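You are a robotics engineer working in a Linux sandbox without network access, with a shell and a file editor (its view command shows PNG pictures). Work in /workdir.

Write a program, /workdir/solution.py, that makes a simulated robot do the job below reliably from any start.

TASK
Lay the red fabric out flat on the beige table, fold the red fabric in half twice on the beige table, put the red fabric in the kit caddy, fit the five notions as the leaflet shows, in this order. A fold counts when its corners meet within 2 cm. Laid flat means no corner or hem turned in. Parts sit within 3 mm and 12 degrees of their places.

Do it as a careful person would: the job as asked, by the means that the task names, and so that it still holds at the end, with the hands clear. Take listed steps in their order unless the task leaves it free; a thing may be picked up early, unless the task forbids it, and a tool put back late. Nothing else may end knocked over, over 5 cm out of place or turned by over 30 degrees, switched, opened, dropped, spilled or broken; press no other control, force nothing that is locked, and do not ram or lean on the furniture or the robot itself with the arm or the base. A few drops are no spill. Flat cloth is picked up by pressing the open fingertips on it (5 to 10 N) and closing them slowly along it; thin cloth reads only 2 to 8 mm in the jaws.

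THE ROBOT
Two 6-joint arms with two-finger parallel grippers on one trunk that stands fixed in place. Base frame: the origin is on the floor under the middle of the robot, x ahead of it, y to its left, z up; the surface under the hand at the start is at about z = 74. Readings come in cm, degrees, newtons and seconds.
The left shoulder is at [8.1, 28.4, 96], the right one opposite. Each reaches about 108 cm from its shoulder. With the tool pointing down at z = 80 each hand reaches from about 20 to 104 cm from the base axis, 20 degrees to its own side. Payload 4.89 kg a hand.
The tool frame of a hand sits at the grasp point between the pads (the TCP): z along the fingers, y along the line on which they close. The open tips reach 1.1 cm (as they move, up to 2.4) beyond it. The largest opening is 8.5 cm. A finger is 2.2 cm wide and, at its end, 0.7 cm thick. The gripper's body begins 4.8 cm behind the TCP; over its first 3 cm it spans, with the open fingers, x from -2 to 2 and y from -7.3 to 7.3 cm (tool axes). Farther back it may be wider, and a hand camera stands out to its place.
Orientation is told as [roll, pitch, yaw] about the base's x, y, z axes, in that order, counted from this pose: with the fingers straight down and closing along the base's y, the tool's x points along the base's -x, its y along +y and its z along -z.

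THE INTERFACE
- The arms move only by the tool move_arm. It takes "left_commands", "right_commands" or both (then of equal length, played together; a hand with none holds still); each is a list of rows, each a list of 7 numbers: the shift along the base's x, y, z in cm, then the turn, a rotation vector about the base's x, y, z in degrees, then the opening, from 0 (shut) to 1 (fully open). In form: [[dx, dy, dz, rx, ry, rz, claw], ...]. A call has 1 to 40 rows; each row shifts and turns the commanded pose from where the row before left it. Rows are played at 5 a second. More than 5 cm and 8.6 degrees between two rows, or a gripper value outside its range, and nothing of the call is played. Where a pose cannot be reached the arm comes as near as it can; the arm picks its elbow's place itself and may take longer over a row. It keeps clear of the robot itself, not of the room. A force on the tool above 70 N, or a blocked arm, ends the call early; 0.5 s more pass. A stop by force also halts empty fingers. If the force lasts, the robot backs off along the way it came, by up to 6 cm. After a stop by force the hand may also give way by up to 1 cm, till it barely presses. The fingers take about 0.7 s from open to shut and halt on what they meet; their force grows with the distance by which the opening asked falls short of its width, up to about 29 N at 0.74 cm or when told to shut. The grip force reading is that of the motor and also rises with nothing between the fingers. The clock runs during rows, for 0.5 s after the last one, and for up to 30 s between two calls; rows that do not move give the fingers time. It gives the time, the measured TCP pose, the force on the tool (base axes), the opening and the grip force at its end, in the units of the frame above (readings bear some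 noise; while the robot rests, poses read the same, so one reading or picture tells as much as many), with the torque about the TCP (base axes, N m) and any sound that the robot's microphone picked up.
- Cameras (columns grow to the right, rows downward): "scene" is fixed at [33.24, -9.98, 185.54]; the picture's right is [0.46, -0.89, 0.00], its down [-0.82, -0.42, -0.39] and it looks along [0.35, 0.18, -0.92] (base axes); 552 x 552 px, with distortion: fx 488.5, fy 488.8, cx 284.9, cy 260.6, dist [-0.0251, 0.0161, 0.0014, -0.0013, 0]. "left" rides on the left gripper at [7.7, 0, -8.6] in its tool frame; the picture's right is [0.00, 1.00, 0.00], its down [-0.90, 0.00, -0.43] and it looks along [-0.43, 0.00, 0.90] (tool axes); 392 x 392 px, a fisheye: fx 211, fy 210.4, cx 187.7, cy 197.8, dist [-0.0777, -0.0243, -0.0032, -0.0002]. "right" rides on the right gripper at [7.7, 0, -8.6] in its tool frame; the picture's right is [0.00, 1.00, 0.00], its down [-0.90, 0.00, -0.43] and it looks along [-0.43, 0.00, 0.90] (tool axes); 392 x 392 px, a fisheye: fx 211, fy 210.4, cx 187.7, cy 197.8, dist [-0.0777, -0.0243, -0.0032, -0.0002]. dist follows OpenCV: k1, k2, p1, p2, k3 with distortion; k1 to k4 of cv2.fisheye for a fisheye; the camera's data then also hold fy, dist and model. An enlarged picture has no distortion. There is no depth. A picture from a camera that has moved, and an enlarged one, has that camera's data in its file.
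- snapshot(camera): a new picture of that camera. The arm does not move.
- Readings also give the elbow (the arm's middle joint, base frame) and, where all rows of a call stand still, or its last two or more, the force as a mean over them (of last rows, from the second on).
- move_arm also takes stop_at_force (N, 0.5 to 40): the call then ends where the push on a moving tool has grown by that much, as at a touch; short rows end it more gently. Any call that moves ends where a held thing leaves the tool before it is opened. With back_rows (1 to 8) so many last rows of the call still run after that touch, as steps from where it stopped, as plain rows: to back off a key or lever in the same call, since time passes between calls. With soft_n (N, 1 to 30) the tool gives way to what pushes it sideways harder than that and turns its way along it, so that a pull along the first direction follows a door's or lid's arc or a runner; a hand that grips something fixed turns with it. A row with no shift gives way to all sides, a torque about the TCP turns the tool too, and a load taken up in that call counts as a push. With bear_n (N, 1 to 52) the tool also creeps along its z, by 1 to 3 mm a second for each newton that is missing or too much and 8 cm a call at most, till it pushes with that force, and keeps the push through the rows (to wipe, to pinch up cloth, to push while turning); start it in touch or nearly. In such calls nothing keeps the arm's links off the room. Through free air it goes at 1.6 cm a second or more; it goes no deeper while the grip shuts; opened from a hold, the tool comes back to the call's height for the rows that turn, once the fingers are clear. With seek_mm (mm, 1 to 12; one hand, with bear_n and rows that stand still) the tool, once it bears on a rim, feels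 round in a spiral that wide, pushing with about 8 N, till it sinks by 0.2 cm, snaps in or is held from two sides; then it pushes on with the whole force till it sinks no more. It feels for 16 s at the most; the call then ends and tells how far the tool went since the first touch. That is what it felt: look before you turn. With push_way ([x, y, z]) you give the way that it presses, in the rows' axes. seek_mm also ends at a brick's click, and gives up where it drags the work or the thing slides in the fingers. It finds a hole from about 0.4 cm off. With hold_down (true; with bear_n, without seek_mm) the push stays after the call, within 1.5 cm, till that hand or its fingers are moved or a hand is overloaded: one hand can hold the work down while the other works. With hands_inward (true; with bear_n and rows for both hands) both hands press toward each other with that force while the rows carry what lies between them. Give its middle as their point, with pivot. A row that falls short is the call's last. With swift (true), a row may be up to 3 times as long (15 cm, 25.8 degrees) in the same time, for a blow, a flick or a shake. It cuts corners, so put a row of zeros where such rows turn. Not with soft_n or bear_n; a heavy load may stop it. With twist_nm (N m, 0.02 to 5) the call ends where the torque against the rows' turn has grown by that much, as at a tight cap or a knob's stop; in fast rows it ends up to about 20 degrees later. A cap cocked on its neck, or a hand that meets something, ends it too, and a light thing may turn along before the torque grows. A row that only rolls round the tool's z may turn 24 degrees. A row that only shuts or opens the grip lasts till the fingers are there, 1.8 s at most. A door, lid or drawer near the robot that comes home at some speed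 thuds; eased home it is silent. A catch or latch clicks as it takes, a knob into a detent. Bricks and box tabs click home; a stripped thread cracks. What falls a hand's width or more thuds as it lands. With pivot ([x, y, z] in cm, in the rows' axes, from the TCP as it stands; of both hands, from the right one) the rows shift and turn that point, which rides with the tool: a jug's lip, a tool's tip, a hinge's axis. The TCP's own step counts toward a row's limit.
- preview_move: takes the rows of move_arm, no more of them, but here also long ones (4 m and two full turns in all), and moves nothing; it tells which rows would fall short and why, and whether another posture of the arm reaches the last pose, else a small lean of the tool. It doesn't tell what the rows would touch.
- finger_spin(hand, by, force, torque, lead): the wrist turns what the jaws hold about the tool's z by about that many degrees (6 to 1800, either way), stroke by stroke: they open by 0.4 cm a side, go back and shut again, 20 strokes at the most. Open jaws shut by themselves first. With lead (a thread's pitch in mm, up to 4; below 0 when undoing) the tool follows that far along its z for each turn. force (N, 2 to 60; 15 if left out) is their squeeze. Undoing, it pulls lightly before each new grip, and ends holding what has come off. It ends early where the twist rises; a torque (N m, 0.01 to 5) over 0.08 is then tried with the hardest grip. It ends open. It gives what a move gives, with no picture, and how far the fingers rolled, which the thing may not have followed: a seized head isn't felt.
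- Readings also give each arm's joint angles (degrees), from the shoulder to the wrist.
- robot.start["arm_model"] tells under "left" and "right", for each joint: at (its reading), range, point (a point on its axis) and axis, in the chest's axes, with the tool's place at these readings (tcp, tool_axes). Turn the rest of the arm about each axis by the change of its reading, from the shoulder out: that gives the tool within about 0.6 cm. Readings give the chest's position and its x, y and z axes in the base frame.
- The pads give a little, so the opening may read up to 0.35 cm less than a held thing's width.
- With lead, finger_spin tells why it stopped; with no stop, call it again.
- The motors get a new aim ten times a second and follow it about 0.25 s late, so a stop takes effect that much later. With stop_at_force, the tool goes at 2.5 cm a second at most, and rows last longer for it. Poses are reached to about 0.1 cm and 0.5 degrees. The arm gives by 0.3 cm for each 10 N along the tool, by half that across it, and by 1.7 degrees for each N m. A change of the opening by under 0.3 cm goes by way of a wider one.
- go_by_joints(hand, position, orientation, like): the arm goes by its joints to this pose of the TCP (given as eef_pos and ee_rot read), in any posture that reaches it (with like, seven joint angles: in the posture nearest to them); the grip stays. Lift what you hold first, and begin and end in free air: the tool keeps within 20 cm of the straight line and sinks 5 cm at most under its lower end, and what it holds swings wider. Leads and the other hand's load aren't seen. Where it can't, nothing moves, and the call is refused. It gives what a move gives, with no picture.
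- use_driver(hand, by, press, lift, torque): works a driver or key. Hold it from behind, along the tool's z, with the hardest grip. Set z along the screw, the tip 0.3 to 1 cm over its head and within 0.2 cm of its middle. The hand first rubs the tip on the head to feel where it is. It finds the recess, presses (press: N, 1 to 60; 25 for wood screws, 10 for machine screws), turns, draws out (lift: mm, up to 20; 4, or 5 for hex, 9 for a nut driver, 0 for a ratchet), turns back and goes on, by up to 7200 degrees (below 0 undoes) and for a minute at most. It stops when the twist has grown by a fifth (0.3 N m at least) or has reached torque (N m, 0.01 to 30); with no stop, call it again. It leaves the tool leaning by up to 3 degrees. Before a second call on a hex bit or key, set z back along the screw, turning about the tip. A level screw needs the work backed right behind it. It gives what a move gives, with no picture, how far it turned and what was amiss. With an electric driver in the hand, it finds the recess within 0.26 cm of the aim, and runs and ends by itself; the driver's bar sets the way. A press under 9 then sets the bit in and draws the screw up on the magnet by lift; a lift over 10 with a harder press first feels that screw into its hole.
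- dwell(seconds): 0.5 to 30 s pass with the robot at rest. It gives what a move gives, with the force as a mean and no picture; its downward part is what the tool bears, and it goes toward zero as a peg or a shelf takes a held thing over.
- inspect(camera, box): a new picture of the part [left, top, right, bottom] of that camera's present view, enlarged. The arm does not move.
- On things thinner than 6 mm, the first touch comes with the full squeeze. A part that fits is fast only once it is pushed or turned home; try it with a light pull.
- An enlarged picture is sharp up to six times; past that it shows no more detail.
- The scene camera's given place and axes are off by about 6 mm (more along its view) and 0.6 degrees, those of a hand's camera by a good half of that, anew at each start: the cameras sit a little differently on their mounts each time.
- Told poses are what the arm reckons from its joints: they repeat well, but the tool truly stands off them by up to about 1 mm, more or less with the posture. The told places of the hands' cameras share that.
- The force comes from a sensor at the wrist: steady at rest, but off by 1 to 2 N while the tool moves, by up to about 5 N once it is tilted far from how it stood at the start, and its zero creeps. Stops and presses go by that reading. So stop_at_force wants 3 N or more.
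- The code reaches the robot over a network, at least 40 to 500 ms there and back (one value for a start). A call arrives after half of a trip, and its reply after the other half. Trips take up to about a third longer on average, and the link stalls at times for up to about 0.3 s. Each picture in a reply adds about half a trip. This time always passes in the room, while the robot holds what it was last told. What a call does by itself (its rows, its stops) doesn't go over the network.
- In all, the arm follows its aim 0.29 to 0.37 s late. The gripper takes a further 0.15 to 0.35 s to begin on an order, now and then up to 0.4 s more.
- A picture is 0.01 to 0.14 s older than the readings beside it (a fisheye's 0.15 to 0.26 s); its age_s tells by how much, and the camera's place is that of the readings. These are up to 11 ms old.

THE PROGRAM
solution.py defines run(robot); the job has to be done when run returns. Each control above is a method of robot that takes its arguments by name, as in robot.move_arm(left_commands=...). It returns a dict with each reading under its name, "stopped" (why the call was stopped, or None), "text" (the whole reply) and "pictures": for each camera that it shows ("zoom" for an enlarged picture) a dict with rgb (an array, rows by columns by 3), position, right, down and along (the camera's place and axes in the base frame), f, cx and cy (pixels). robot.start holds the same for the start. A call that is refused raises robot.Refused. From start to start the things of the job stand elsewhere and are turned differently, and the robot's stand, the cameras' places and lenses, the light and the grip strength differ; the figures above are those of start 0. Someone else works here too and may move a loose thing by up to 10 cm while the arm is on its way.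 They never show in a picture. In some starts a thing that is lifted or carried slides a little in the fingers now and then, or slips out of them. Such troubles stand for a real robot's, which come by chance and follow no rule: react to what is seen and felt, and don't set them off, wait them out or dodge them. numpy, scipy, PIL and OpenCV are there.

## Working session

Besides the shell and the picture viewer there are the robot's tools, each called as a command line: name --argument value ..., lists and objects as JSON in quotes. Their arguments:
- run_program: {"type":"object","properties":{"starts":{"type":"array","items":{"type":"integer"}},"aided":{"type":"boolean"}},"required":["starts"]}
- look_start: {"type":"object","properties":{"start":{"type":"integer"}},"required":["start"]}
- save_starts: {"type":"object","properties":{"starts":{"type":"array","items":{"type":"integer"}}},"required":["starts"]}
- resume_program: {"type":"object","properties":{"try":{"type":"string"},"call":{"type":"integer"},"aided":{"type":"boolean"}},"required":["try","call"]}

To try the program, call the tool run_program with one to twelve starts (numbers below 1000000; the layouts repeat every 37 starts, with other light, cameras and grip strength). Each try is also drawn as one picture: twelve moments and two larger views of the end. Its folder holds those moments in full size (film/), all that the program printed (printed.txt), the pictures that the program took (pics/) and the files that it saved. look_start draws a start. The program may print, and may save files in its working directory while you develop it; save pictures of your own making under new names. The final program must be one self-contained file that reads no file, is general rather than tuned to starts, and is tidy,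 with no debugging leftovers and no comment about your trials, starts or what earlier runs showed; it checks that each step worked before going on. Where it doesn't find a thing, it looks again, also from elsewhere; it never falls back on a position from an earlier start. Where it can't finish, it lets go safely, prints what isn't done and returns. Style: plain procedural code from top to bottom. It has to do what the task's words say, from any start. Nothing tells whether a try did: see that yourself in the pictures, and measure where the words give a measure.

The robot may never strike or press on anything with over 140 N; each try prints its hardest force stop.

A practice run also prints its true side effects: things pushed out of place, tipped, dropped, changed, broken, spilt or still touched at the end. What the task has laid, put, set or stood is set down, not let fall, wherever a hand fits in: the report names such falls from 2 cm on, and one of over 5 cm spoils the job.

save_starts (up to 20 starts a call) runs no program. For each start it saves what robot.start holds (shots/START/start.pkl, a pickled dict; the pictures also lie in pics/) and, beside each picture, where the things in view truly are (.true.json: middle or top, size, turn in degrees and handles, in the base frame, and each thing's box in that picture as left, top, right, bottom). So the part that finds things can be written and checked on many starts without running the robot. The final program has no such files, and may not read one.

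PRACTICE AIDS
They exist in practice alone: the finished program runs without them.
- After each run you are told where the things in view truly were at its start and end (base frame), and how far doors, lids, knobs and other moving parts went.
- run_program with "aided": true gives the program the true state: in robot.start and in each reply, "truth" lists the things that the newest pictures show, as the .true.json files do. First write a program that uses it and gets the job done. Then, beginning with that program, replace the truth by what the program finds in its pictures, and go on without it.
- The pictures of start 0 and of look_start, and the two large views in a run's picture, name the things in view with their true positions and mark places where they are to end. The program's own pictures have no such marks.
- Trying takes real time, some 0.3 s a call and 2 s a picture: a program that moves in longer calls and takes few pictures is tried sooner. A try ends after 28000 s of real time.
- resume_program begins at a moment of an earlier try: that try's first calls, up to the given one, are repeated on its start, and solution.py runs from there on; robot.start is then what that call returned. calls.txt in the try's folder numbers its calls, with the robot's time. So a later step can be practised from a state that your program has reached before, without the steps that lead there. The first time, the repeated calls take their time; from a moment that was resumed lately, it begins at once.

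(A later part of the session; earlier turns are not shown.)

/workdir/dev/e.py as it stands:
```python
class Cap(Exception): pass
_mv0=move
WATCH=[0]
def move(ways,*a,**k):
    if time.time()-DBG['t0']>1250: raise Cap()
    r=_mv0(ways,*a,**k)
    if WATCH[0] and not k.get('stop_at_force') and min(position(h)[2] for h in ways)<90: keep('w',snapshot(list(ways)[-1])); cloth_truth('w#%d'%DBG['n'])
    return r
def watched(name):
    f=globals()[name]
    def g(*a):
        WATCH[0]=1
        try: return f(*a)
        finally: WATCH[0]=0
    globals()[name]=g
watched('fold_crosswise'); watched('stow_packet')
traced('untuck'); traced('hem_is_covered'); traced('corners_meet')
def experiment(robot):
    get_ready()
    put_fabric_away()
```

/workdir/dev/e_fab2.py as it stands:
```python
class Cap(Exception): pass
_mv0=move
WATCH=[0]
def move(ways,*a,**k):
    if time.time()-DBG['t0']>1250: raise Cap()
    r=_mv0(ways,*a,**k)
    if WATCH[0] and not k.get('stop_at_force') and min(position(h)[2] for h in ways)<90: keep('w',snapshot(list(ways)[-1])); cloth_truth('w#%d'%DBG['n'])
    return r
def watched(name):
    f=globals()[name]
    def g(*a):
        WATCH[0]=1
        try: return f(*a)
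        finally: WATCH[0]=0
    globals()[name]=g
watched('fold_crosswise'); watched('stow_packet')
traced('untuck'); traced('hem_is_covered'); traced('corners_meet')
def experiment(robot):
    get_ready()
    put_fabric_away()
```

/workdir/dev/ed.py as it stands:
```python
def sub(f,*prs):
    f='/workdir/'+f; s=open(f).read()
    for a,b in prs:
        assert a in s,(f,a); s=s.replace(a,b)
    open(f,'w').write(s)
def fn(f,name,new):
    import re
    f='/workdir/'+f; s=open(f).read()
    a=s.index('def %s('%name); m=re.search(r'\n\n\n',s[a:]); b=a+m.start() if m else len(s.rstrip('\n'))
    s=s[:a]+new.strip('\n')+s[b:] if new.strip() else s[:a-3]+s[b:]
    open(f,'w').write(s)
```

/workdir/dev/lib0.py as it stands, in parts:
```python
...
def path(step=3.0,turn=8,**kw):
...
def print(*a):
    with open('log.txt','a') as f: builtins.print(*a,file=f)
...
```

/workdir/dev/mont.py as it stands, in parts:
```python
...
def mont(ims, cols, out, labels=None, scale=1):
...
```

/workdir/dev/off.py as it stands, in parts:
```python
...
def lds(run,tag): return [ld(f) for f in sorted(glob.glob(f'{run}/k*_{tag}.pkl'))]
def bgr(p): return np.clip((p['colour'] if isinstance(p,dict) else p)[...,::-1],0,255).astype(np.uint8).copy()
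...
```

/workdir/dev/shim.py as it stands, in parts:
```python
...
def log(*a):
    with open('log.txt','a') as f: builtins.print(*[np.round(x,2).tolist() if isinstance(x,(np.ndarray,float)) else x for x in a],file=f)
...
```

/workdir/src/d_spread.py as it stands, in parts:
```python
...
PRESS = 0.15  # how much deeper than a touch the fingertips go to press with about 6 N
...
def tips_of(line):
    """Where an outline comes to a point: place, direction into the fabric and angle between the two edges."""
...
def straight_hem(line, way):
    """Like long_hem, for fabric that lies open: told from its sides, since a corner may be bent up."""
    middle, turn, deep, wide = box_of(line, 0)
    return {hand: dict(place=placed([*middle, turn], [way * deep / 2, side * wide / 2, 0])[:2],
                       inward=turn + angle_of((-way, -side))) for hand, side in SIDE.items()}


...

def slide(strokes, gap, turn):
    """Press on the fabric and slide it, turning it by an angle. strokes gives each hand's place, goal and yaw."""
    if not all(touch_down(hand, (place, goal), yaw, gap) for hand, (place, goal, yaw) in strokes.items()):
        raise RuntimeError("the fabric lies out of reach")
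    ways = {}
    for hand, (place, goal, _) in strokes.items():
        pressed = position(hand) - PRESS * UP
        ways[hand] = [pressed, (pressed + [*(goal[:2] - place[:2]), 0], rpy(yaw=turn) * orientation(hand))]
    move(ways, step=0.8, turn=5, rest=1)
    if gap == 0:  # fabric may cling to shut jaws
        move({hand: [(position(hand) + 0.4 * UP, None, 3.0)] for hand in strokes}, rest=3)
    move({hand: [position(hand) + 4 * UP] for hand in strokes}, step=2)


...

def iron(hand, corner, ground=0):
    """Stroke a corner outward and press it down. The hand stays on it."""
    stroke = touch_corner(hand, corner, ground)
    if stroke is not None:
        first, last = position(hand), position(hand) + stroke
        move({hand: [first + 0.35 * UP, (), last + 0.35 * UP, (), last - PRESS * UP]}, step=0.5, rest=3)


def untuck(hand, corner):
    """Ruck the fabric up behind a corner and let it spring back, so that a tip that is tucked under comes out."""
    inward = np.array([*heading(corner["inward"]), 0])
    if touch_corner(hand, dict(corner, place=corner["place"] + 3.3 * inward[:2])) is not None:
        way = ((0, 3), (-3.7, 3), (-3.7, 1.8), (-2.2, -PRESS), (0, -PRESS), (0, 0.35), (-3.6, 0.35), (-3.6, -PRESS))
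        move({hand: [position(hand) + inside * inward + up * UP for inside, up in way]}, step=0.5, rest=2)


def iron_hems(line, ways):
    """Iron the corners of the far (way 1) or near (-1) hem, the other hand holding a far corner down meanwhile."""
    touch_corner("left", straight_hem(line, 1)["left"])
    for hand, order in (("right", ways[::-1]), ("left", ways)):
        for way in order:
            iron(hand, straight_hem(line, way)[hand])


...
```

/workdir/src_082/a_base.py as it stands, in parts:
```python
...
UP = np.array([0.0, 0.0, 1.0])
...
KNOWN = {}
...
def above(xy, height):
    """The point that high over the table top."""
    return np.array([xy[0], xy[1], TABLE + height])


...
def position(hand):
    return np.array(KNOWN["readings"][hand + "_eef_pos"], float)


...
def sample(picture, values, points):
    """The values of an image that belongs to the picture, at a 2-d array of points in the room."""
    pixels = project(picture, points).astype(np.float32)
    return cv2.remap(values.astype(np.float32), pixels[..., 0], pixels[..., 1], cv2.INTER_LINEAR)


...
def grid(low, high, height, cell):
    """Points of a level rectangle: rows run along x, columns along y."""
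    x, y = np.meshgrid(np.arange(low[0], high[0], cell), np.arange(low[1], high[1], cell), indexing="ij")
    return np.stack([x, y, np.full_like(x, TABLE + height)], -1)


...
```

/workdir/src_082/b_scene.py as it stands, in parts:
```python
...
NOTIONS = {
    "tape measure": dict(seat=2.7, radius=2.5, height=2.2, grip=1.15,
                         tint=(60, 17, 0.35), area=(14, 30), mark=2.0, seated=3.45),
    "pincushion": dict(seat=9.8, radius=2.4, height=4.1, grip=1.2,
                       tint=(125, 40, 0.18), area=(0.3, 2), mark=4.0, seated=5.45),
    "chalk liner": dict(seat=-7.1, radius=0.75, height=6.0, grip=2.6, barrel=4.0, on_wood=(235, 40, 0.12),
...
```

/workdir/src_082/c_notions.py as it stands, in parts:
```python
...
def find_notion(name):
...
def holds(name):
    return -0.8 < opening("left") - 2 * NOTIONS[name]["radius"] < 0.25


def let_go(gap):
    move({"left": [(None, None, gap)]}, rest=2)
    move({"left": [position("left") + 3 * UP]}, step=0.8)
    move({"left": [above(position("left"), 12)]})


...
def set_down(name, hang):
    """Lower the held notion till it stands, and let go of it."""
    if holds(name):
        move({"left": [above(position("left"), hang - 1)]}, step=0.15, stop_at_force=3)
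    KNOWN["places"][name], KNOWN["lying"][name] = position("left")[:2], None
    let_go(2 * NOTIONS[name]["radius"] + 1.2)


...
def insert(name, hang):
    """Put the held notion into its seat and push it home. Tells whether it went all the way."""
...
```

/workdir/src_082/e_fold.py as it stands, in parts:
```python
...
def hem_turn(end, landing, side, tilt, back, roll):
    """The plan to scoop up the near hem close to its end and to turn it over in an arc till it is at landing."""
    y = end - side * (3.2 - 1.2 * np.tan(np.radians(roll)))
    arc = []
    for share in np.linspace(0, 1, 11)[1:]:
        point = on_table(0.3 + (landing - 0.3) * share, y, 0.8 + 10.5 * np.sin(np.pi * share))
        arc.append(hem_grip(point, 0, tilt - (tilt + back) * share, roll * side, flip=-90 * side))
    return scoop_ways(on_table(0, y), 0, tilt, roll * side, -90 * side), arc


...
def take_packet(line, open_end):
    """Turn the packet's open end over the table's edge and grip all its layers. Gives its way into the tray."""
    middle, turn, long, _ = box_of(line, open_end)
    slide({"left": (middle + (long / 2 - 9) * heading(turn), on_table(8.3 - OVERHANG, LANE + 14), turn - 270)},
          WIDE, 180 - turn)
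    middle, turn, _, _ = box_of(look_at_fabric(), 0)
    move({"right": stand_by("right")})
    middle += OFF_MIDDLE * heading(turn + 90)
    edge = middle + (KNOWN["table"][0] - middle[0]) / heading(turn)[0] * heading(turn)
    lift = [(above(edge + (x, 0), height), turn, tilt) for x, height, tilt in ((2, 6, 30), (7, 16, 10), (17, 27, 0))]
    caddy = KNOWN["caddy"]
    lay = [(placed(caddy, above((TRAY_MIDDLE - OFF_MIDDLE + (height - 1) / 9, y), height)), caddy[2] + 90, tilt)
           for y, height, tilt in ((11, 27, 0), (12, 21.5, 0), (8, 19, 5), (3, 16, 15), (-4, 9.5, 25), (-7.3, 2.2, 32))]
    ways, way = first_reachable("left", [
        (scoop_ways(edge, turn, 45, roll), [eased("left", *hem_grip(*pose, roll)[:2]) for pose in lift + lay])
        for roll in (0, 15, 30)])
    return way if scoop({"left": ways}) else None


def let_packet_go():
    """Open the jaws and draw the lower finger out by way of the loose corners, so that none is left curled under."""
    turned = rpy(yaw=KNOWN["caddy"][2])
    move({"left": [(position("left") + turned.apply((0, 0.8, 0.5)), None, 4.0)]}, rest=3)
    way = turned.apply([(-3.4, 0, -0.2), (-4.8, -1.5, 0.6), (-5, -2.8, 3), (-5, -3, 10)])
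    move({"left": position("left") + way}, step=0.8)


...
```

View /workdir/v/a.png

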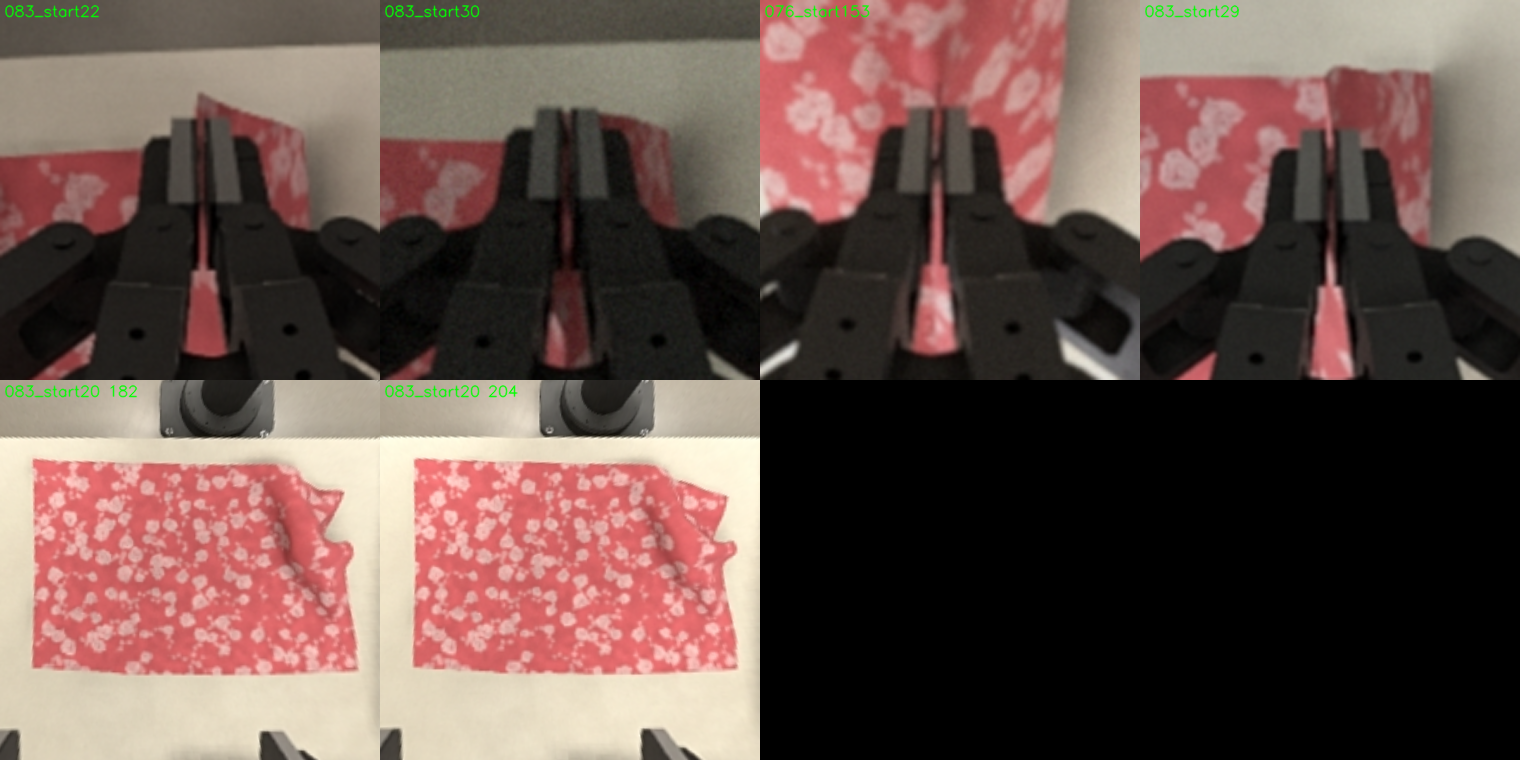

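```bash
cd /workdir && grep "^> \(sight\|set_as\|plan_g\|stand\)" runs/083_start20/log.txt | cut -c1-170; echo; grep "^> \(sight\|set_as\|plan_g\|stand\)" runs/082_start20/log.txt | cut -c1-170; sed -n 1,125p src/c_notions.py; sed -n '/^def set_aside/,/^def insert/p' src/c_notions.py
```

```text
> sight_notion #72 t92 pincushion -> [[51.53, -7.36, 77.99], 0.0] [[0.13, 0.04, 1.99], 0, None]
> plan_grip #72 t92 pincushion [51.53, -7.36, 77.99] 0.0 -> [1.44, [[51.53, -7.36, 77.3], [0.0, 0.0, 105.0], 6.0], 3.3] 
> set_aside #81 t115 pincushion 3.3 -> None 
> sight_notion #87 t122 thimble -> [[59.1, 0.43, 74.94], 0.0] [[0.1, 0.03, -0.16], 0, None]
> plan_grip #87 t122 thimble [59.1, 0.43, 74.94] 0.0 -> [3.85, [[59.1, 0.43, 76.83], [0.0, 0.0, 90.0], 3.2], 2.83] 
> set_aside #96 t151 thimble 2.83 -> None 

> sight_notion #72 t92 pincushion -> [[51.51, -7.36, 78.02], 0.0] -
> plan_grip #72 t92 pincushion [51.51, -7.36, 78.02] 0.0 -> [1.44, [[51.51, -7.36, 77.3], [0.0, 0.0, 105.0], 6.0], 3.3] 
> set_aside #82 t119 pincushion 3.3 -> None 
> sight_notion #88 t126 thimble -> [[59.08, 0.42, 74.95], 0.0] -
> plan_grip #88 t126 thimble [59.08, 0.42, 74.95] 0.0 -> [3.87, [[59.08, 0.42, 76.83], [0.0, 0.0, 90.0], 3.2], 2.83] 
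> set_aside #98 t156 thimble 2.83 -> None 

# ---------------------------------------------------------------- finding the notions

def tint_map(picture, name, points, tint):
    """Which points show the tint. The thimble mirrors the wood it stands on and is much like the tape measure."""
    colour = sample(picture, picture["colour"], points)
    if name != "thimble":
        return tinted(colour, tint)
    hidden = np.zeros(picture["rgb"].shape[:2], np.uint8)
    if "tape measure" in KNOWN["places"]:
        middle = KNOWN["places"]["tape measure"]
        shape = [above(middle + 2.9 * heading(angle), z) for angle in range(0, 360, 30) for z in (0, 3.4)]
        cv2.fillConvexPoly(hidden, cv2.convexHull(project(picture, shape).clip(-9999, 9999).astype(np.int32)), 1)
    return (tinted(colour, tint) | tinted(colour, BRASS_ON_WOOD)) & (sample(picture, hidden, points) < 0.5)


def survey_notions(shift=0):
    """Rough places of the loose notions: where most views agree on each one's tint."""
    caddy = KNOWN["caddy"][:2]
    pictures = []
    for offset in ((-2, -25), (10, -18), (-2, -6), (-2, 8), (12, 20), (-2, 28)):
        hover("left", above(caddy + offset + (shift, 0), 18), rpy())
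        pictures.append(snapshot("left"))
    for name, notion in NOTIONS.items():
        if name in KNOWN["fitted"]:
            continue
        votes, tint = 0, TOMATO if name == "pincushion" else notion["tint"]
        for height in (notion["mark"], notion["mark"] / 2 + 0.5):
            points = grid((KNOWN["table"][0], caddy[1] - 60), caddy + (26, 50), height, 0.2)
            votes += sum(tint_map(picture, name, points, tint) & in_view(picture, points) for picture in pictures)
        votes = ndimage.gaussian_filter(votes.astype(float), 2 * notion["radius"] + 1)
        if votes.max() > 0.8:
            KNOWN["places"][name] = points.reshape(-1, 3)[votes.argmax(), :2]


def on_caddy(place):
    x, y, _ = rpy(yaw=-KNOWN["caddy"][2]).apply([*(place - KNOWN["caddy"][:2]), 0])
    return x > -4 and abs(y) < HALF_WIDTH


def mark_height(name, place):
    """About how high a notion's tinted part is if it stands at that place."""
    return NOTIONS[name]["mark"] + STRIP_TOP * on_caddy(place)


def tinted_outline(picture, name, near):
    """Outline, on the plane of its mark, of the patch that has the notion's tint and size; or None."""
    points = grid(near - 14, near + 14, mark_height(name, near), 0.05)
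    tint = on_caddy(near) and NOTIONS[name].get("on_wood") or NOTIONS[name]["tint"]
    shown = tint_map(picture, name, points, tint) & (points[..., 0] > KNOWN["table"][0] - 2)
    shown = cv2.morphologyEx(shown.astype(np.uint8), cv2.MORPH_OPEN, np.ones((3, 3)))
    shown = cv2.morphologyEx(shown, cv2.MORPH_CLOSE, np.ones((9, 9)))
    contours, _ = cv2.findContours(shown, cv2.RETR_EXTERNAL, cv2.CHAIN_APPROX_SIMPLE)
    hulls = [(points[0, 0, :2] + 0.05 * cv2.convexHull(contour)[:, 0, ::-1]).astype(np.float32)
             for contour in contours]
    least, most = NOTIONS[name]["area"]
    hulls = [hull for hull in hulls if least < cv2.contourArea(hull) < most]
    return min(hulls, key=lambda hull: length(middle_of(hull) - near), default=None)


def middle_of(polygon):
    moments = cv2.moments(polygon)
    return np.array([moments["m10"], moments["m01"]]) / moments["m00"]


def cap_direction(name, middle, views):
    """If a pen-shaped notion lies on its side, the angle from its foot to its white end; else None."""
    notion = NOTIONS[name]
    moments = [cv2.moments(hull) for _, hull in views]
    first, second = (angle_of((each["mu20"] - each["mu02"], 2 * each["mu11"])) / 2 for each in moments)
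    if "barrel" not in notion or abs(wrap(first - second, 180)) > 25:
        return None

    def whiteness(angle):
        beyond = [[middle + [*(along * heading(angle) + across * heading(angle + 90)), 0]
                   for along in notion["barrel"] / 2 + np.linspace(0.6, 1.6, 11)]
                  for across in (-notion["radius"] - 0.4, 0, notion["radius"] + 0.4)]
        return sum(np.median(sample(picture, picture["rgb"][..., 2], beyond), 1) @ (-1, 2, -1) for picture, _ in views)

    axis = (first + wrap(second, 180, first)) / 2
    return max((axis, axis + 180), key=whiteness)


def ground_level(picture, place, radius):
    """How high the ground around a place is: that of the dark mat, of the table or in between."""
    ring = np.array([[above(place + radius * heading(angle), MAT_TOP) for angle in range(0, 360, 10)]])
    colour = sample(picture, picture["colour"], ring)[0]
    ground = colour[colour.min(1) > 0.72 * colour.max(1)]
    return MAT_TOP * (np.mean((ground[:, 2] > 1.06 * ground[:, 0]) & (ground.max(1) < 120)) if len(ground) else 0.5)


def sight_notion(name):
    """Look at a notion from two sides. Gives the middle of its tinted part and the ground's height, or None."""
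    near, views, sightings = KNOWN["places"][name], [], []
    for side in (-6, 6):
        hover("left", above(near + (0, side), 11), rpy())
        picture = close_up("left", above(near, 2.5), (4, 4, 3))
        hull = tinted_outline(picture, name, near)
        if hull is None or length(middle_of(hull) - near) > 2:
            hull = tinted_outline(snapshot("left"), name, near)
            if hull is None:
                del KNOWN["places"][name]
            else:
                KNOWN["places"][name] = middle_of(hull)
            return None
        views.append((picture, hull))
        sightings.append((picture, above(middle_of(hull), mark_height(name, near))))
    middle = crossing(sightings)
    KNOWN["places"][name], KNOWN["lying"][name] = middle[:2], cap_direction(name, middle, views)
    foot = middle[2] - TABLE - NOTIONS[name]["mark" if KNOWN["lying"][name] is None else "radius"]
    if foot > 1:
        return middle, min(foot, STRIP_TOP)
    return middle, ground_level(picture, middle[:2], NOTIONS[name]["radius"] + 0.5)


def find_notion(name):
    for attempt in range(6):
        if name not in KNOWN["places"]:
            survey_notions(shift=2 * attempt)
        sighting = name in KNOWN["places"] and sight_notion(name)
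        if sighting:
            return sighting
    raise RuntimeError(f"the {name} wasn't found")


def set_aside(name, hang):
    carry(name, hang + 1.2, free_spots(name)[0], 0.8, rpy(yaw=90))
    set_down(name, hang)


def stand_up(name, hang):
    """Turn the held notion, which lay on its side, upright and stand it on a free spot."""
    things, cap = obstacles(name), KNOWN["lying"][name]
    move({"left": [above(position("left"), 12)]}, step=2)
    for spot, toward in [(spot, toward) for spot in free_spots(name) for toward in (-20, -50, 10, -90)]:
        turned = lean(toward, 90, toward - cap) * orientation("left")
        ways = {"left": [(above(spot, 9 + hang), turned), above(spot, 1.2 + hang)]}
        if hand_room(things, above(spot, hang), turned, 4) > 1.5 and reachable(ways):
            move(ways, step=2.5, rest=1)
            set_down(name, hang)
            return
    raise RuntimeError(f"there is no room to stand the {name} up")


def take_notion(name, make_room=True):
    """Find a notion and pick it up, upright. Gives the TCP's height over its foot."""
    for attempt in range(8):
        middle, ground = find_notion(name)
        room, pose, hang = plan_grip(name, middle, ground)
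        near = sorted((length(place - middle[:2]) - NOTIONS[neighbour]["radius"], neighbour)
                      for neighbour, place in KNOWN["places"].items() if neighbour not in (name, *KNOWN["fitted"]))
        if make_room and attempt < 3 and room < 0.1 and near and near[0][0] < 7:
            set_aside(near[0][1], take_notion(near[0][1], make_room=False))
        elif grip_notion(name, *pose):
            if KNOWN["lying"][name] is None:
                return hang
            stand_up(name, hang)
    raise RuntimeError(f"the {name} couldn't be picked up")


def insert(name, hang):
```

```bash
cd /workdir && cat > dev/wl.py <<'E'
import glob,re,sys,numpy as np
np.set_printoptions(precision=1,suppress=True,linewidth=220)
for p in sys.argv[1:]:
    L=open(glob.glob('/workdir/runs/%s/log.txt'%p)[0]).read().split('\n'); print(p)
    i=[k for k,l in enumerate(L) if l.startswith('> scoop') and "'right'" not in l][0]
    last=''
    for l in L[i-7:]:
        if l.startswith('  #'): last=' '.join(l.split()[:6])
        if l.startswith('> pinch'): break
        if l.startswith('TRUE'):
            C=np.array(eval(re.search(r'\[\[.*\]\]',l).group(0))); print(last.ljust(42),C[1],*(C[[2,3,0]]-C[1]))
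E
python3 dev/wl.py 083_start23 083_start156; grep -n "corners_meet\|TRUE look" runs/083_start28/log.txt | sed -n 8,13p | cut -c1-170
```

```text
083_start23
#298 t=565 l20 [50.37, 4.19, 80.35]        [52.4  9.6 74. ] [ 0.2 -0.6  0.1] [-0.4 -0.7  0.5] [-0.3 -0.4  0.5]
#300 t=569 l18 [54.85, 4.29, 78.21]        [52.5  9.4 74.8] [ 0.2 -0.6  0.3] [ 0.1 -0.5  1.2] [ 0.1 -0.2  1.3]
#302 t=573 l12 [52.29, 4.17, 76.57]        [52.2  9.3 75.3] [ 0.2 -0.6  0.3] [ 0.1 -0.5  1.3] [ 0.1 -0.2  1.4]
#306 t=591 l1 [83.41, 26.41, 78.23]        [79.2 25.  76.9] [0.  0.9 0.1] [-0.5  1.4  1.3] [-1.   1.5  1.4]
#308 t=593 l4 [83.38, 27.28, 78.62]        [79.5 23.9 75.7] [-0.4  0.9  0.4] [-1.2  1.4  1.9] [-2.   4.8  0.7]
#310 t=598 l21 [78.4, 24.31, 88.59]        [78.2 24.  75.1] [0.2 0.9 1. ] [0.2 0.5 1.5] [-0.7  2.2  0.9]
#314 t=601 l7 [91.17, 35.07, 97.09]        [78.2 24.  75.1] [0.2 0.9 1. ] [0.2 0.5 1.5] [-0.7  2.2  0.9]
#316 t=604 l12 [80.79, 26.87, 78.89]       [78.2 24.  75.1] [0.2 0.9 1. ] [0.2 0.5 1.5] [-0.7  2.2  0.8]
#319 t=610 l13 [78.43, 24.88, 77.66]       [78.  24.  75.1] [0.4 0.5 0.1] [0.2 0.3 0.1] [-0.5  1.9  0.1]
#321 t=611 l3 [78.38, 24.89, 89.91]        [78.  24.  75.1] [0.4 0.5 0.2] [0.3 0.5 1. ] [-0.5  1.9  0.2]
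#324 t=614 l9 [91.29, 35.07, 97.09]        [78.  24.  75.1] [0.4 0.5 0.2] [0.3 0.5 1. ] [-0.5  1.9  0.2]
083_start156
#296 t=535 l20 [40.27, -0.7, 80.52]        [42.3  4.4 74. ] [ 0.6 -0.4  0.2] [-1.2 -0.5  0.1] [-0.1  0.   0.3]
#298 t=540 l18 [44.49, -0.65, 78.19]       [42.5  4.2 74.9] [ 0.5 -0.2 -0.1] [-0.9 -0.4  1.2] [0.1 0.2 0.8]
#300 t=543 l12 [42.06, -0.72, 76.58]       [42.2  4.  75. ] [ 0.5 -0.2  0. ] [-0.5 -0.3  1.7] [0.2 0.4 1.3]
#303 t=560 l40 [73.51, 21.29, 78.59]       [69.7 20.2 76.7] [0.2 0.7 0. ] [-0.5  1.   2.2] [-1.2  1.6  1.8]
#305 t=562 l4 [73.5, 22.2, 78.71]          [68.9 19.9 76.2] [0.  0.3 0.1] [-0.1  0.   1.2] [-0.9  0.9  0.5]
#307 t=567 l21 [68.43, 19.24, 88.73]       [68.3 19.8 75.1] [0.2 0.3 0.2] [ 0.4 -0.2  0.6] [-0.4  0.9  0.5]
#309 t=568 l1 [68.42, 19.28, 89.97]        [68.3 19.8 75.1] [0.2 0.3 0.2] [ 0.4 -0.2  0.6] [-0.4  0.9  0.5]
#312 t=570 l7 [81.43, 30.03, 97.19]        [68.3 19.8 75.1] [0.2 0.3 0.2] [ 0.4 -0.2  0.6] [-0.4  0.9  0.5]
#314 t=574 l12 [70.38, 22.49, 78.84]       [68.3 19.8 75.1] [0.2 0.3 0.2] [ 0.4 -0.2  0.6] [-0.4  0.9  0.5]
#317 t=579 l13 [68.24, 20.46, 77.77]       [68.3 19.7 75.1] [0.2 0.4 0.1] [ 0.3 -0.2  0.1] [-0.4  1.   0.1]
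#319 t=580 l3 [68.19, 20.46, 89.93]        [68.2 19.7 75.1] [0.3 0.4 0.2] [ 0.5 -0.2  0.5] [-0.3  1.   0.5]
#322 t=583 l9 [81.36, 30.09, 97.08]        [68.2 19.7 75.1] [0.3 0.4 0.2] [ 0.5 -0.2  0.5] [-0.3  1.   0.5]
156:TRUE look#193 area 1353 [[41.2, -39.3, 74.4], [41.3, 6.1, 74.9], [70.8, 6.3, 74.1], [70.7, -39.2, 74.3]] 30:29.5 21:29.5 32:45.5 01:45.4 31:54.0 02:54.4 1.0 74.9
169:TRUE look#205 area 1325 [[36.0, -38.5, 73.8], [36.7, 6.1, 73.5], [66.2, 6.3, 74.1], [65.7, -39.1, 74.3]] 30:29.7 21:29.5 32:45.4 01:44.6 31:53.7 02:54.0 0.99 74.6
196:TRUE look#234 area 688 [[65.8, -38.3, 74.4], [65.2, 5.4, 74.5], [65.1, 6.9, 74.1], [66.0, -38.5, 74.3]] 30:0.3 21:1.6 32:45.4 01:43.7 31:43.9 02:45.2 0.51 75.7
208:TRUE look#247 area 701 [[65.9, -36.3, 74.2], [69.3, 8.3, 74.9], [69.5, 8.6, 74.1], [66.0, -36.6, 74.1]] 30:0.3 21:0.9 32:45.3 01:44.7 31:45.0 02:45.0 0.51 75.6
211:> corners_meet #247 t516 .. [-1, 'left'] [1, 'left'] 0.4 [1.7, 1.1] -> False 
214:TRUE look#251 area 701 [[65.9, -36.3, 74.2], [69.3, 8.3, 74.9], [69.5, 8.6, 74.1], [66.0, -36.6, 74.1]] 30:0.3 21:0.9 32:45.3 01:44.7 31:45.0 02:45.0 0.51 75.6
```

```bash
cd /workdir && grep -A10 "^> plan_grip #72" runs/083_start20/log.txt | cut -c1-260; sed -n '/^def grip_notion/,/^def set_aside/p;/^def insert/,$p' src/c_notions.py; sed -n 197,207p runs/083_start28/log.txt | cut -c1-110; cd dev;  python3 - <<'E'
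from off import *
ims=[];lab=[]
for r,cs in (('083_start28',(234,247)),):
  for p in sorted(lds('/workdir/runs/'+r,'fab'),key=lambda p:p['call']):
    if p['call'] in cs:
        m=p['line'].mean(0); ims.append(bgr(sample(p,p['rgb'],grid(m-26.6,m+26.55,0.3,0.14)))[:380,:380]); lab.append(r+' %d'%p['call']); print([(t['place'].round(1),round(t['angle'])) for t in tips_of(p['line'])])
for p in sorted(lds('/workdir/runs/083_start23','w'),key=lambda p:p['call']):
    if 298<=p['call']<=311: ims.append(cv2.resize(bgr(p['rgb'][170:350,100:280]),(380,380),interpolation=cv2.INTER_CUBIC)); lab.append('23 %d'%p['call'])
mont(ims,4,'/workdir/v/a.png',lab)
E
```

```text
> plan_grip #72 t92 pincushion [51.53, -7.36, 77.99] 0.0 -> [1.44, [[51.53, -7.36, 77.3], [0.0, 0.0, 105.0], 6.0], 3.3] 
  #73 t=97 l17 [51.54, -7.35, 79.78] [-0.1, -0.1, 104.7] F[0.1, 0.3, 0.1] o6.05
  #74 t=99 l5 [51.55, -7.33, 77.57] [-0.1, -0.1, 104.7] F[0.1, 0.0, 0.1] o6.05
  #75 t=101 l2 [51.51, -7.33, 77.28] [-0.1, -0.1, 105.2] F[0.3, 0.2, 0.2] o6.05
  #76 t=103 l5 [51.51, -7.33, 77.29] [-0.1, -0.1, 105.2] F[0.5, 0.2, 0.2] o4.72
  #77 t=106 l23 [51.31, -6.98, 82.23] [0.0, 0.4, 90.0] F[0.4, 0.2, -0.1] o0.00 stopped in row 8 (left hand): the held thing left the tool; the commanded pose is now the measured one
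  #78 t=110 l16 [45.46, 10.03, 79.26] [0.3, 0.0, 90.0] F[0.6, 0.0, -0.1] o0.00
  #79 t=112 l3 [45.45, 10.02, 79.26] [0.3, 0.0, 90.0] F[0.6, -0.2, 0.1] o6.00
  #80 t=114 l4 [45.43, 10.05, 82.24] [0.3, 0.0, 90.0] F[0.6, 0.2, -0.3] o6.00
  #81 t=115 l1 [45.46, 10.07, 86.07] [0.3, 0.0, 90.0] F[0.9, -0.3, -0.3] o6.00
> set_aside #81 t115 pincushion 3.3 -> None 
def grip_notion(name, place, turned, gap):
    """Come down over a notion and close on it. Tells whether the jaws hold something of its width."""
    move({"left": [(above(place, 12), turned, gap), place + 2.5 * UP]}, rest=1)
    if move({"left": [place + 0.3 * UP]}, step=0.5, stop_at_force=5):
        move({"left": [above(place, 12)]})
        return False
    move_exactly("left", place, turned)
    move({"left": [(None, None, gap - 0.6), (None, None, gap - 1.2), (None, None, 0)]}, rest=2)
    if holds(name):
        return True
    let_go(gap)
    return False


def plan_grip(name, middle, ground):
    """The grip with most room: that room, the pose, and the TCP's height over the foot once upright."""
    notion, things, cap = NOTIONS[name], obstacles(name), KNOWN["lying"][name]
    gap, reach = 2 * notion["radius"] + 1.2, tip_reach(2 * notion["radius"])
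    if cap is None:
        hang = notion["grip"] + reach
        grips = [((above(middle, ground + hang), rpy(yaw=yaw), gap), hang)
                 for yaw in sorted(range(-45, 135, 15), key=lambda yaw: abs(yaw - 90))]
    else:
        grips = []
        for tilt, flip in ((45, 0), (30, 0), (20, 180)):
            turned, axis = lean(cap, -tilt, cap + flip), ground + 0.85 + 0.5 * np.sin(np.radians(tilt))
            place = above(middle[:2] + 1.3 * heading(cap), axis) + (reach - 0.4) * turned.apply(UP)
            hang = notion["barrel"] / 2 + 1.3 + (reach - 0.4) * np.sin(np.radians(tilt))
            if reachable({"left": [(above(place, 12), turned), place]}):
                grips.append(((place, turned, gap), hang))
    if not grips:
        raise RuntimeError(f"the {name} lies out of reach")
    return max(((hand_room(things, *pose), pose, hang) for pose, hang in grips), key=lambda grip: min(grip[0], 0.8))


def carry(name, hang, goal, height, turned):
    """Carry the held notion till its foot is that high over goal, keeping it as low as the way allows."""
    things, start = obstacles(name), position("left")[:2]
    margin = things[:, 2] + NOTIONS[name]["radius"] + 1 + 0.35 * things[:, 3]

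    def route(via):
        stops = np.vstack([np.linspace(first, last, int(length(last - first) / 1.5) + 2)
                           for first, last in ((start, via), (via, goal))])
        close = np.linalg.norm(stops[:, None] - things[:, :2], axis=2) < margin
        return np.column_stack([stops, np.max(close * (things[:, 3] + 0.4), axis=1) + 0.8])

    vias = [(start + goal) / 2 + (x, y) for x in range(-12, 13, 4) for y in range(-12, 13, 6)]
    best = min((route(via) for via in vias if KNOWN["table"][0] + 3 < via[0] < KNOWN["caddy"][0] + 9),
               key=lambda stops: np.sum(1 + np.maximum(stops[:, 2] - 3, 0) ** 2))
    way = [(above(stop, stop[2] + hang), turned) for stop in best]
    move({"left": [way[0][0], *way, above(goal, height + hang)]}, step=2, rest=1)
    return holds(name)


def free_spots(name):
    """Level places for a notion that are out of the fabric's way and clear of all else, the nearest first."""
    things, front, middle = obstacles(name), KNOWN["table"][0], KNOWN["mat"]
    spots = [np.array([front + x, middle + y]) for x in (5, 7, 9) for y in range(-10, 12, 2)]
    spots += [np.array([front + x, middle + y]) for x in range(6, 30, 4) for y in range(20, 42, 4)]
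    wanted = NOTIONS[name]["radius"] + np.where(things[:, 2] == 1.1, 1.8, 3.5)
    roomy = [spot for spot in spots if np.all(np.linalg.norm(things[:, :2] - spot, axis=1) - things[:, 2] > wanted)]
    return sorted(roomy, key=lambda spot: length(spot - position("left")[:2]))


def set_down(name, hang):
    """Lower the held notion till it stands, and let go of it."""
    if holds(name):
        move({"left": [above(position("left"), hang - 1)]}, step=0.15, stop_at_force=3)
    KNOWN["places"][name], KNOWN["lying"][name] = position("left")[:2], None
    let_go(2 * NOTIONS[name]["radius"] + 1.2)


def set_aside(name, hang):
def insert(name, hang):
    """Put the held notion into its seat and push it home. Tells whether it went all the way."""
    entry, floor = (TRAY_RIM, STRIP_TOP) if name == "thimble" else (STRIP_TOP, SEAT_FLOOR)
    turned = rpy(yaw=KNOWN["caddy"][2] + 90)

    def proud():
        return position("left")[2] - TABLE - hang - floor

    if not carry(name, hang, seat_of(name), entry + 1.2, turned):
        return False
    move_exactly("left", above(seat_of(name), entry + 1.2 + hang), turned)
    move({"left": [above(position("left"), floor - 1 + hang)]}, step=0.15, stop_at_force=8)
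    if holds(name) and proud() > 0.4:
        KNOWN["readings"] = KNOWN["robot"].move_arm(left_commands=[[0] * 7] * 5, bear_n=9, seek_mm=4)
    return holds(name) and abs(proud()) < 0.55


def sits_in_seat(name):
    """Look whether a notion sits in its seat, and note it as fitted if so."""
    find_caddy(hidden=[name])
    middle, _ = find_notion(name)
    if length(middle[:2] - seat_of(name)) < 0.65 and middle[2] - TABLE < NOTIONS[name]["seated"]:
        KNOWN["fitted"].append(name)
        KNOWN["lying"][name] = None
    return name in KNOWN["fitted"]


def fit_notion(name):
    """Fit a notion into its seat. After a miss it is first stood on a free spot, where it comes level again."""
    for _ in range(5):
        hang = take_notion(name)
        if insert(name, hang) or not holds(name):
            KNOWN["places"][name] = position("left")[:2]
            let_go(2 * NOTIONS[name]["radius"] + 0.6)
            if sits_in_seat(name):
                return
            hang = take_notion(name)
        set_aside(name, hang)
        find_caddy()
    raise RuntimeError(f"the {name} wouldn't go into its seat")


def clear_table():
    """Set aside the notions that stand where the fabric is to be spread."""
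    survey_notions()
    for name in NOTIONS:
        if name not in KNOWN["places"]:
            find_notion(name)
    for _ in range(10):
        name = min(KNOWN["places"], key=lambda name: KNOWN["places"][name][1] - NOTIONS[name]["radius"])
        if KNOWN["places"][name][1] - NOTIONS[name]["radius"] > KNOWN["mat"] - 16:
            return
        set_aside(name, take_notion(name))
  #235 t=488 r9 [50.57, -57.76, 103.93] [0.1, -0.1, -0.1] F[-0.6, 0.4, 0.3] o8.53
  #236 t=491 l12 [62.5, 3.89, 77.77] [-0.1, 0.4, -44.2] F[-0.2, 1.1, 0.5] o0.00
  #237 t=493 l9 [62.51, 3.89, 76.63] [-0.1, 0.3, -44.2] F[0.1, 0.8, 1.3] o0.00 stopped in row 7 (left hand): t
  #238 t=497 r12 [63.02, -35.86, 77.82] [-0.2, 0.0, 45.5] F[-0.2, 0.0, -0.4] o0.00
  #239 t=499 r9 [62.99, -35.88, 76.59] [-0.2, 0.0, 45.5] F[-0.7, 0.0, 1.5] o0.00 stopped in row 7 (right hand)
  #240 t=503 r13 [65.14, -37.95, 76.58] [-0.2, 0.0, 45.5] F[-0.6, 0.5, 4.3] o0.00
  #241 t=505 l8 [62.48, 3.92, 77.71] [0.0, 0.0, -44.2] F[0.3, 0.9, -0.1] o0.00
  #242 t=507 l9 [62.49, 3.94, 76.63] [0.0, 0.0, -44.2] F[-0.1, 1.8, 1.9] o0.00 stopped in row 7 (left hand): t
  #243 t=511 l13 [64.59, 6.09, 76.61] [0.0, -0.1, -44.3] F[-0.1, 0.4, 3.7] o0.00
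  #244 t=514 l10 [50.57, 28.1, 103.81] [-0.1, 0.0, 0.1] F[-0.2, 0.7, -0.1] o8.53 r10 [65.17, -37.92, 89.96] [-
  #246 t=516 r8 [60.56, -23.86, 103.98] [0.0, -0.1, 0.0] F[-0.5, -0.3, -0.5] o8.53
[(array([ 51.4, -38.8]), 90), (array([ 65.9, -38.5]), 94), (array([65. ,  6.8]), 93), (array([50.8,  7.4]), 77)]
[(array([ 51.3, -35.4]), 91), (array([ 65.8, -36.6]), 90), (array([69.6,  9. ]), 103), (array([65.7, 10.5]), 160), (array([54.8, 11.1]), 87)]
```

View /workdir/v/a.png

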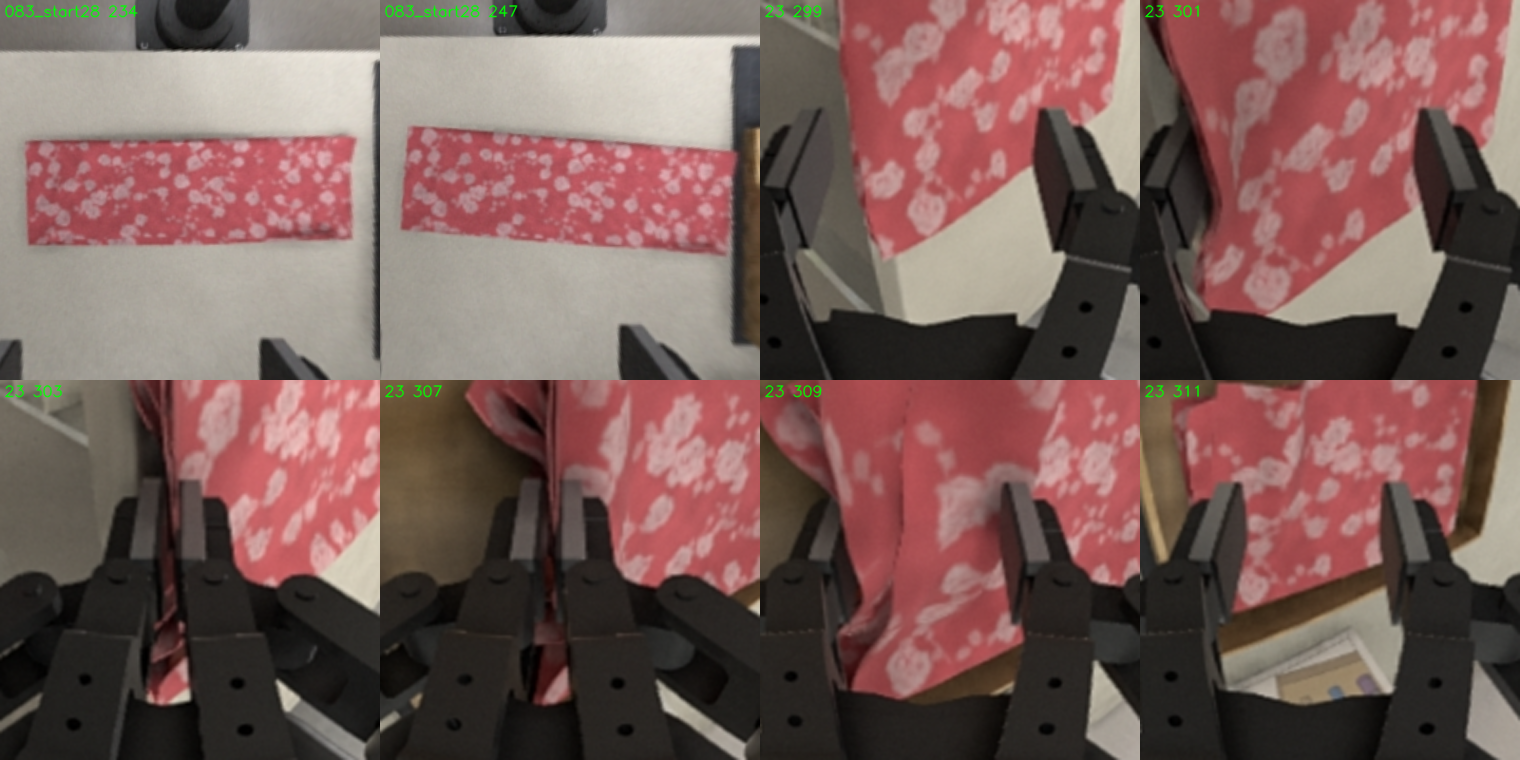

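```bash
cd /workdir && python3 - <<'E'
import sys; sys.path.insert(0,'dev')
from ed import *
fn('src/c_notions.py','set_down','''def set_down(name, hang):
    """Lower the held notion till it stands, and let go of it. If it has slipped out on the way, look for it."""
    if holds(name):
        move({"left": [above(position("left"), hang - 1)]}, step=0.15, stop_at_force=3)
    held = holds(name)
    KNOWN["places"][name], KNOWN["lying"][name] = position("left")[:2], None
    let_go(2 * NOTIONS[name]["radius"] + 1.2)
    if not held:
        del KNOWN["places"][name]
        find_notion(name)
''')
sub('src/d_spread.py',
('''    if gap == 0:  # fabric may cling to shut jaws
        move({hand: [(position(hand) + 0.4 * UP, None, 3.0)] for hand in strokes}, rest=3)
''','''    if gap == 0:
        part_fingers(strokes)
'''),
('''def slide(strokes, gap, turn):''','''def part_fingers(hands):
    """Ease off and open the fingers that have pressed on the fabric, since it may cling to shut ones."""
    move({hand: [(position(hand) + 0.5 * UP, None, 2.5)] for hand in hands}, rest=3)


def slide(strokes, gap, turn):'''),
('''def iron(hand, corner, ground=0):
    """Stroke a corner outward and press it down. The hand stays on it."""''','''def iron(hand, corner, ground=0, stay=False):
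    """Stroke a corner outward and press it down; on request, the hand stays on it."""'''),
('''last - PRESS * UP]}, step=0.5, rest=3)
''','''last - PRESS * UP]}, step=0.5, rest=3)
        if not stay:
            part_fingers([hand])
'''),
('''for inside, up in way]}, step=0.5, rest=2)
''','''for inside, up in way]}, step=0.5, rest=2)
        part_fingers([hand])
'''),
('''            iron(hand, straight_hem(line, way)[hand])
''','''            iron(hand, straight_hem(line, way)[hand], stay=(hand, way) == ("right", 1))
    part_fingers(["right"])
'''))
sub('src/e_fold.py',
("y = end - side * (3.2 - 1.2 * np.tan(np.radians(roll)))","y = end - side * (2.3 - 1.4 * np.tan(np.radians(roll)))"),
("turned.apply((0, 0.8, 0.5)), None, 4.0)","turned.apply((0, 0, 0.3)), None, 2.1)"),
("(-3.4, 0, -0.2), (-4.8, -1.5, 0.6)","(-3.6, 0, 0), (-4.8, -1.5, 0.6)"),
("(-7.3, 2.2, 32)","(-7.7, 2.2, 32)"))
E
sed -i "s/>1250/>1380/; s/watched('fold_crosswise'); watched('stow_packet')/watched('scoop'); watched('let_packet_go'); watched('lay_hem_down')/" dev/e_fab2.py; cp dev/e_fab2.py dev/e.py; bash dev/b.sh
```

```text
(no output)
```

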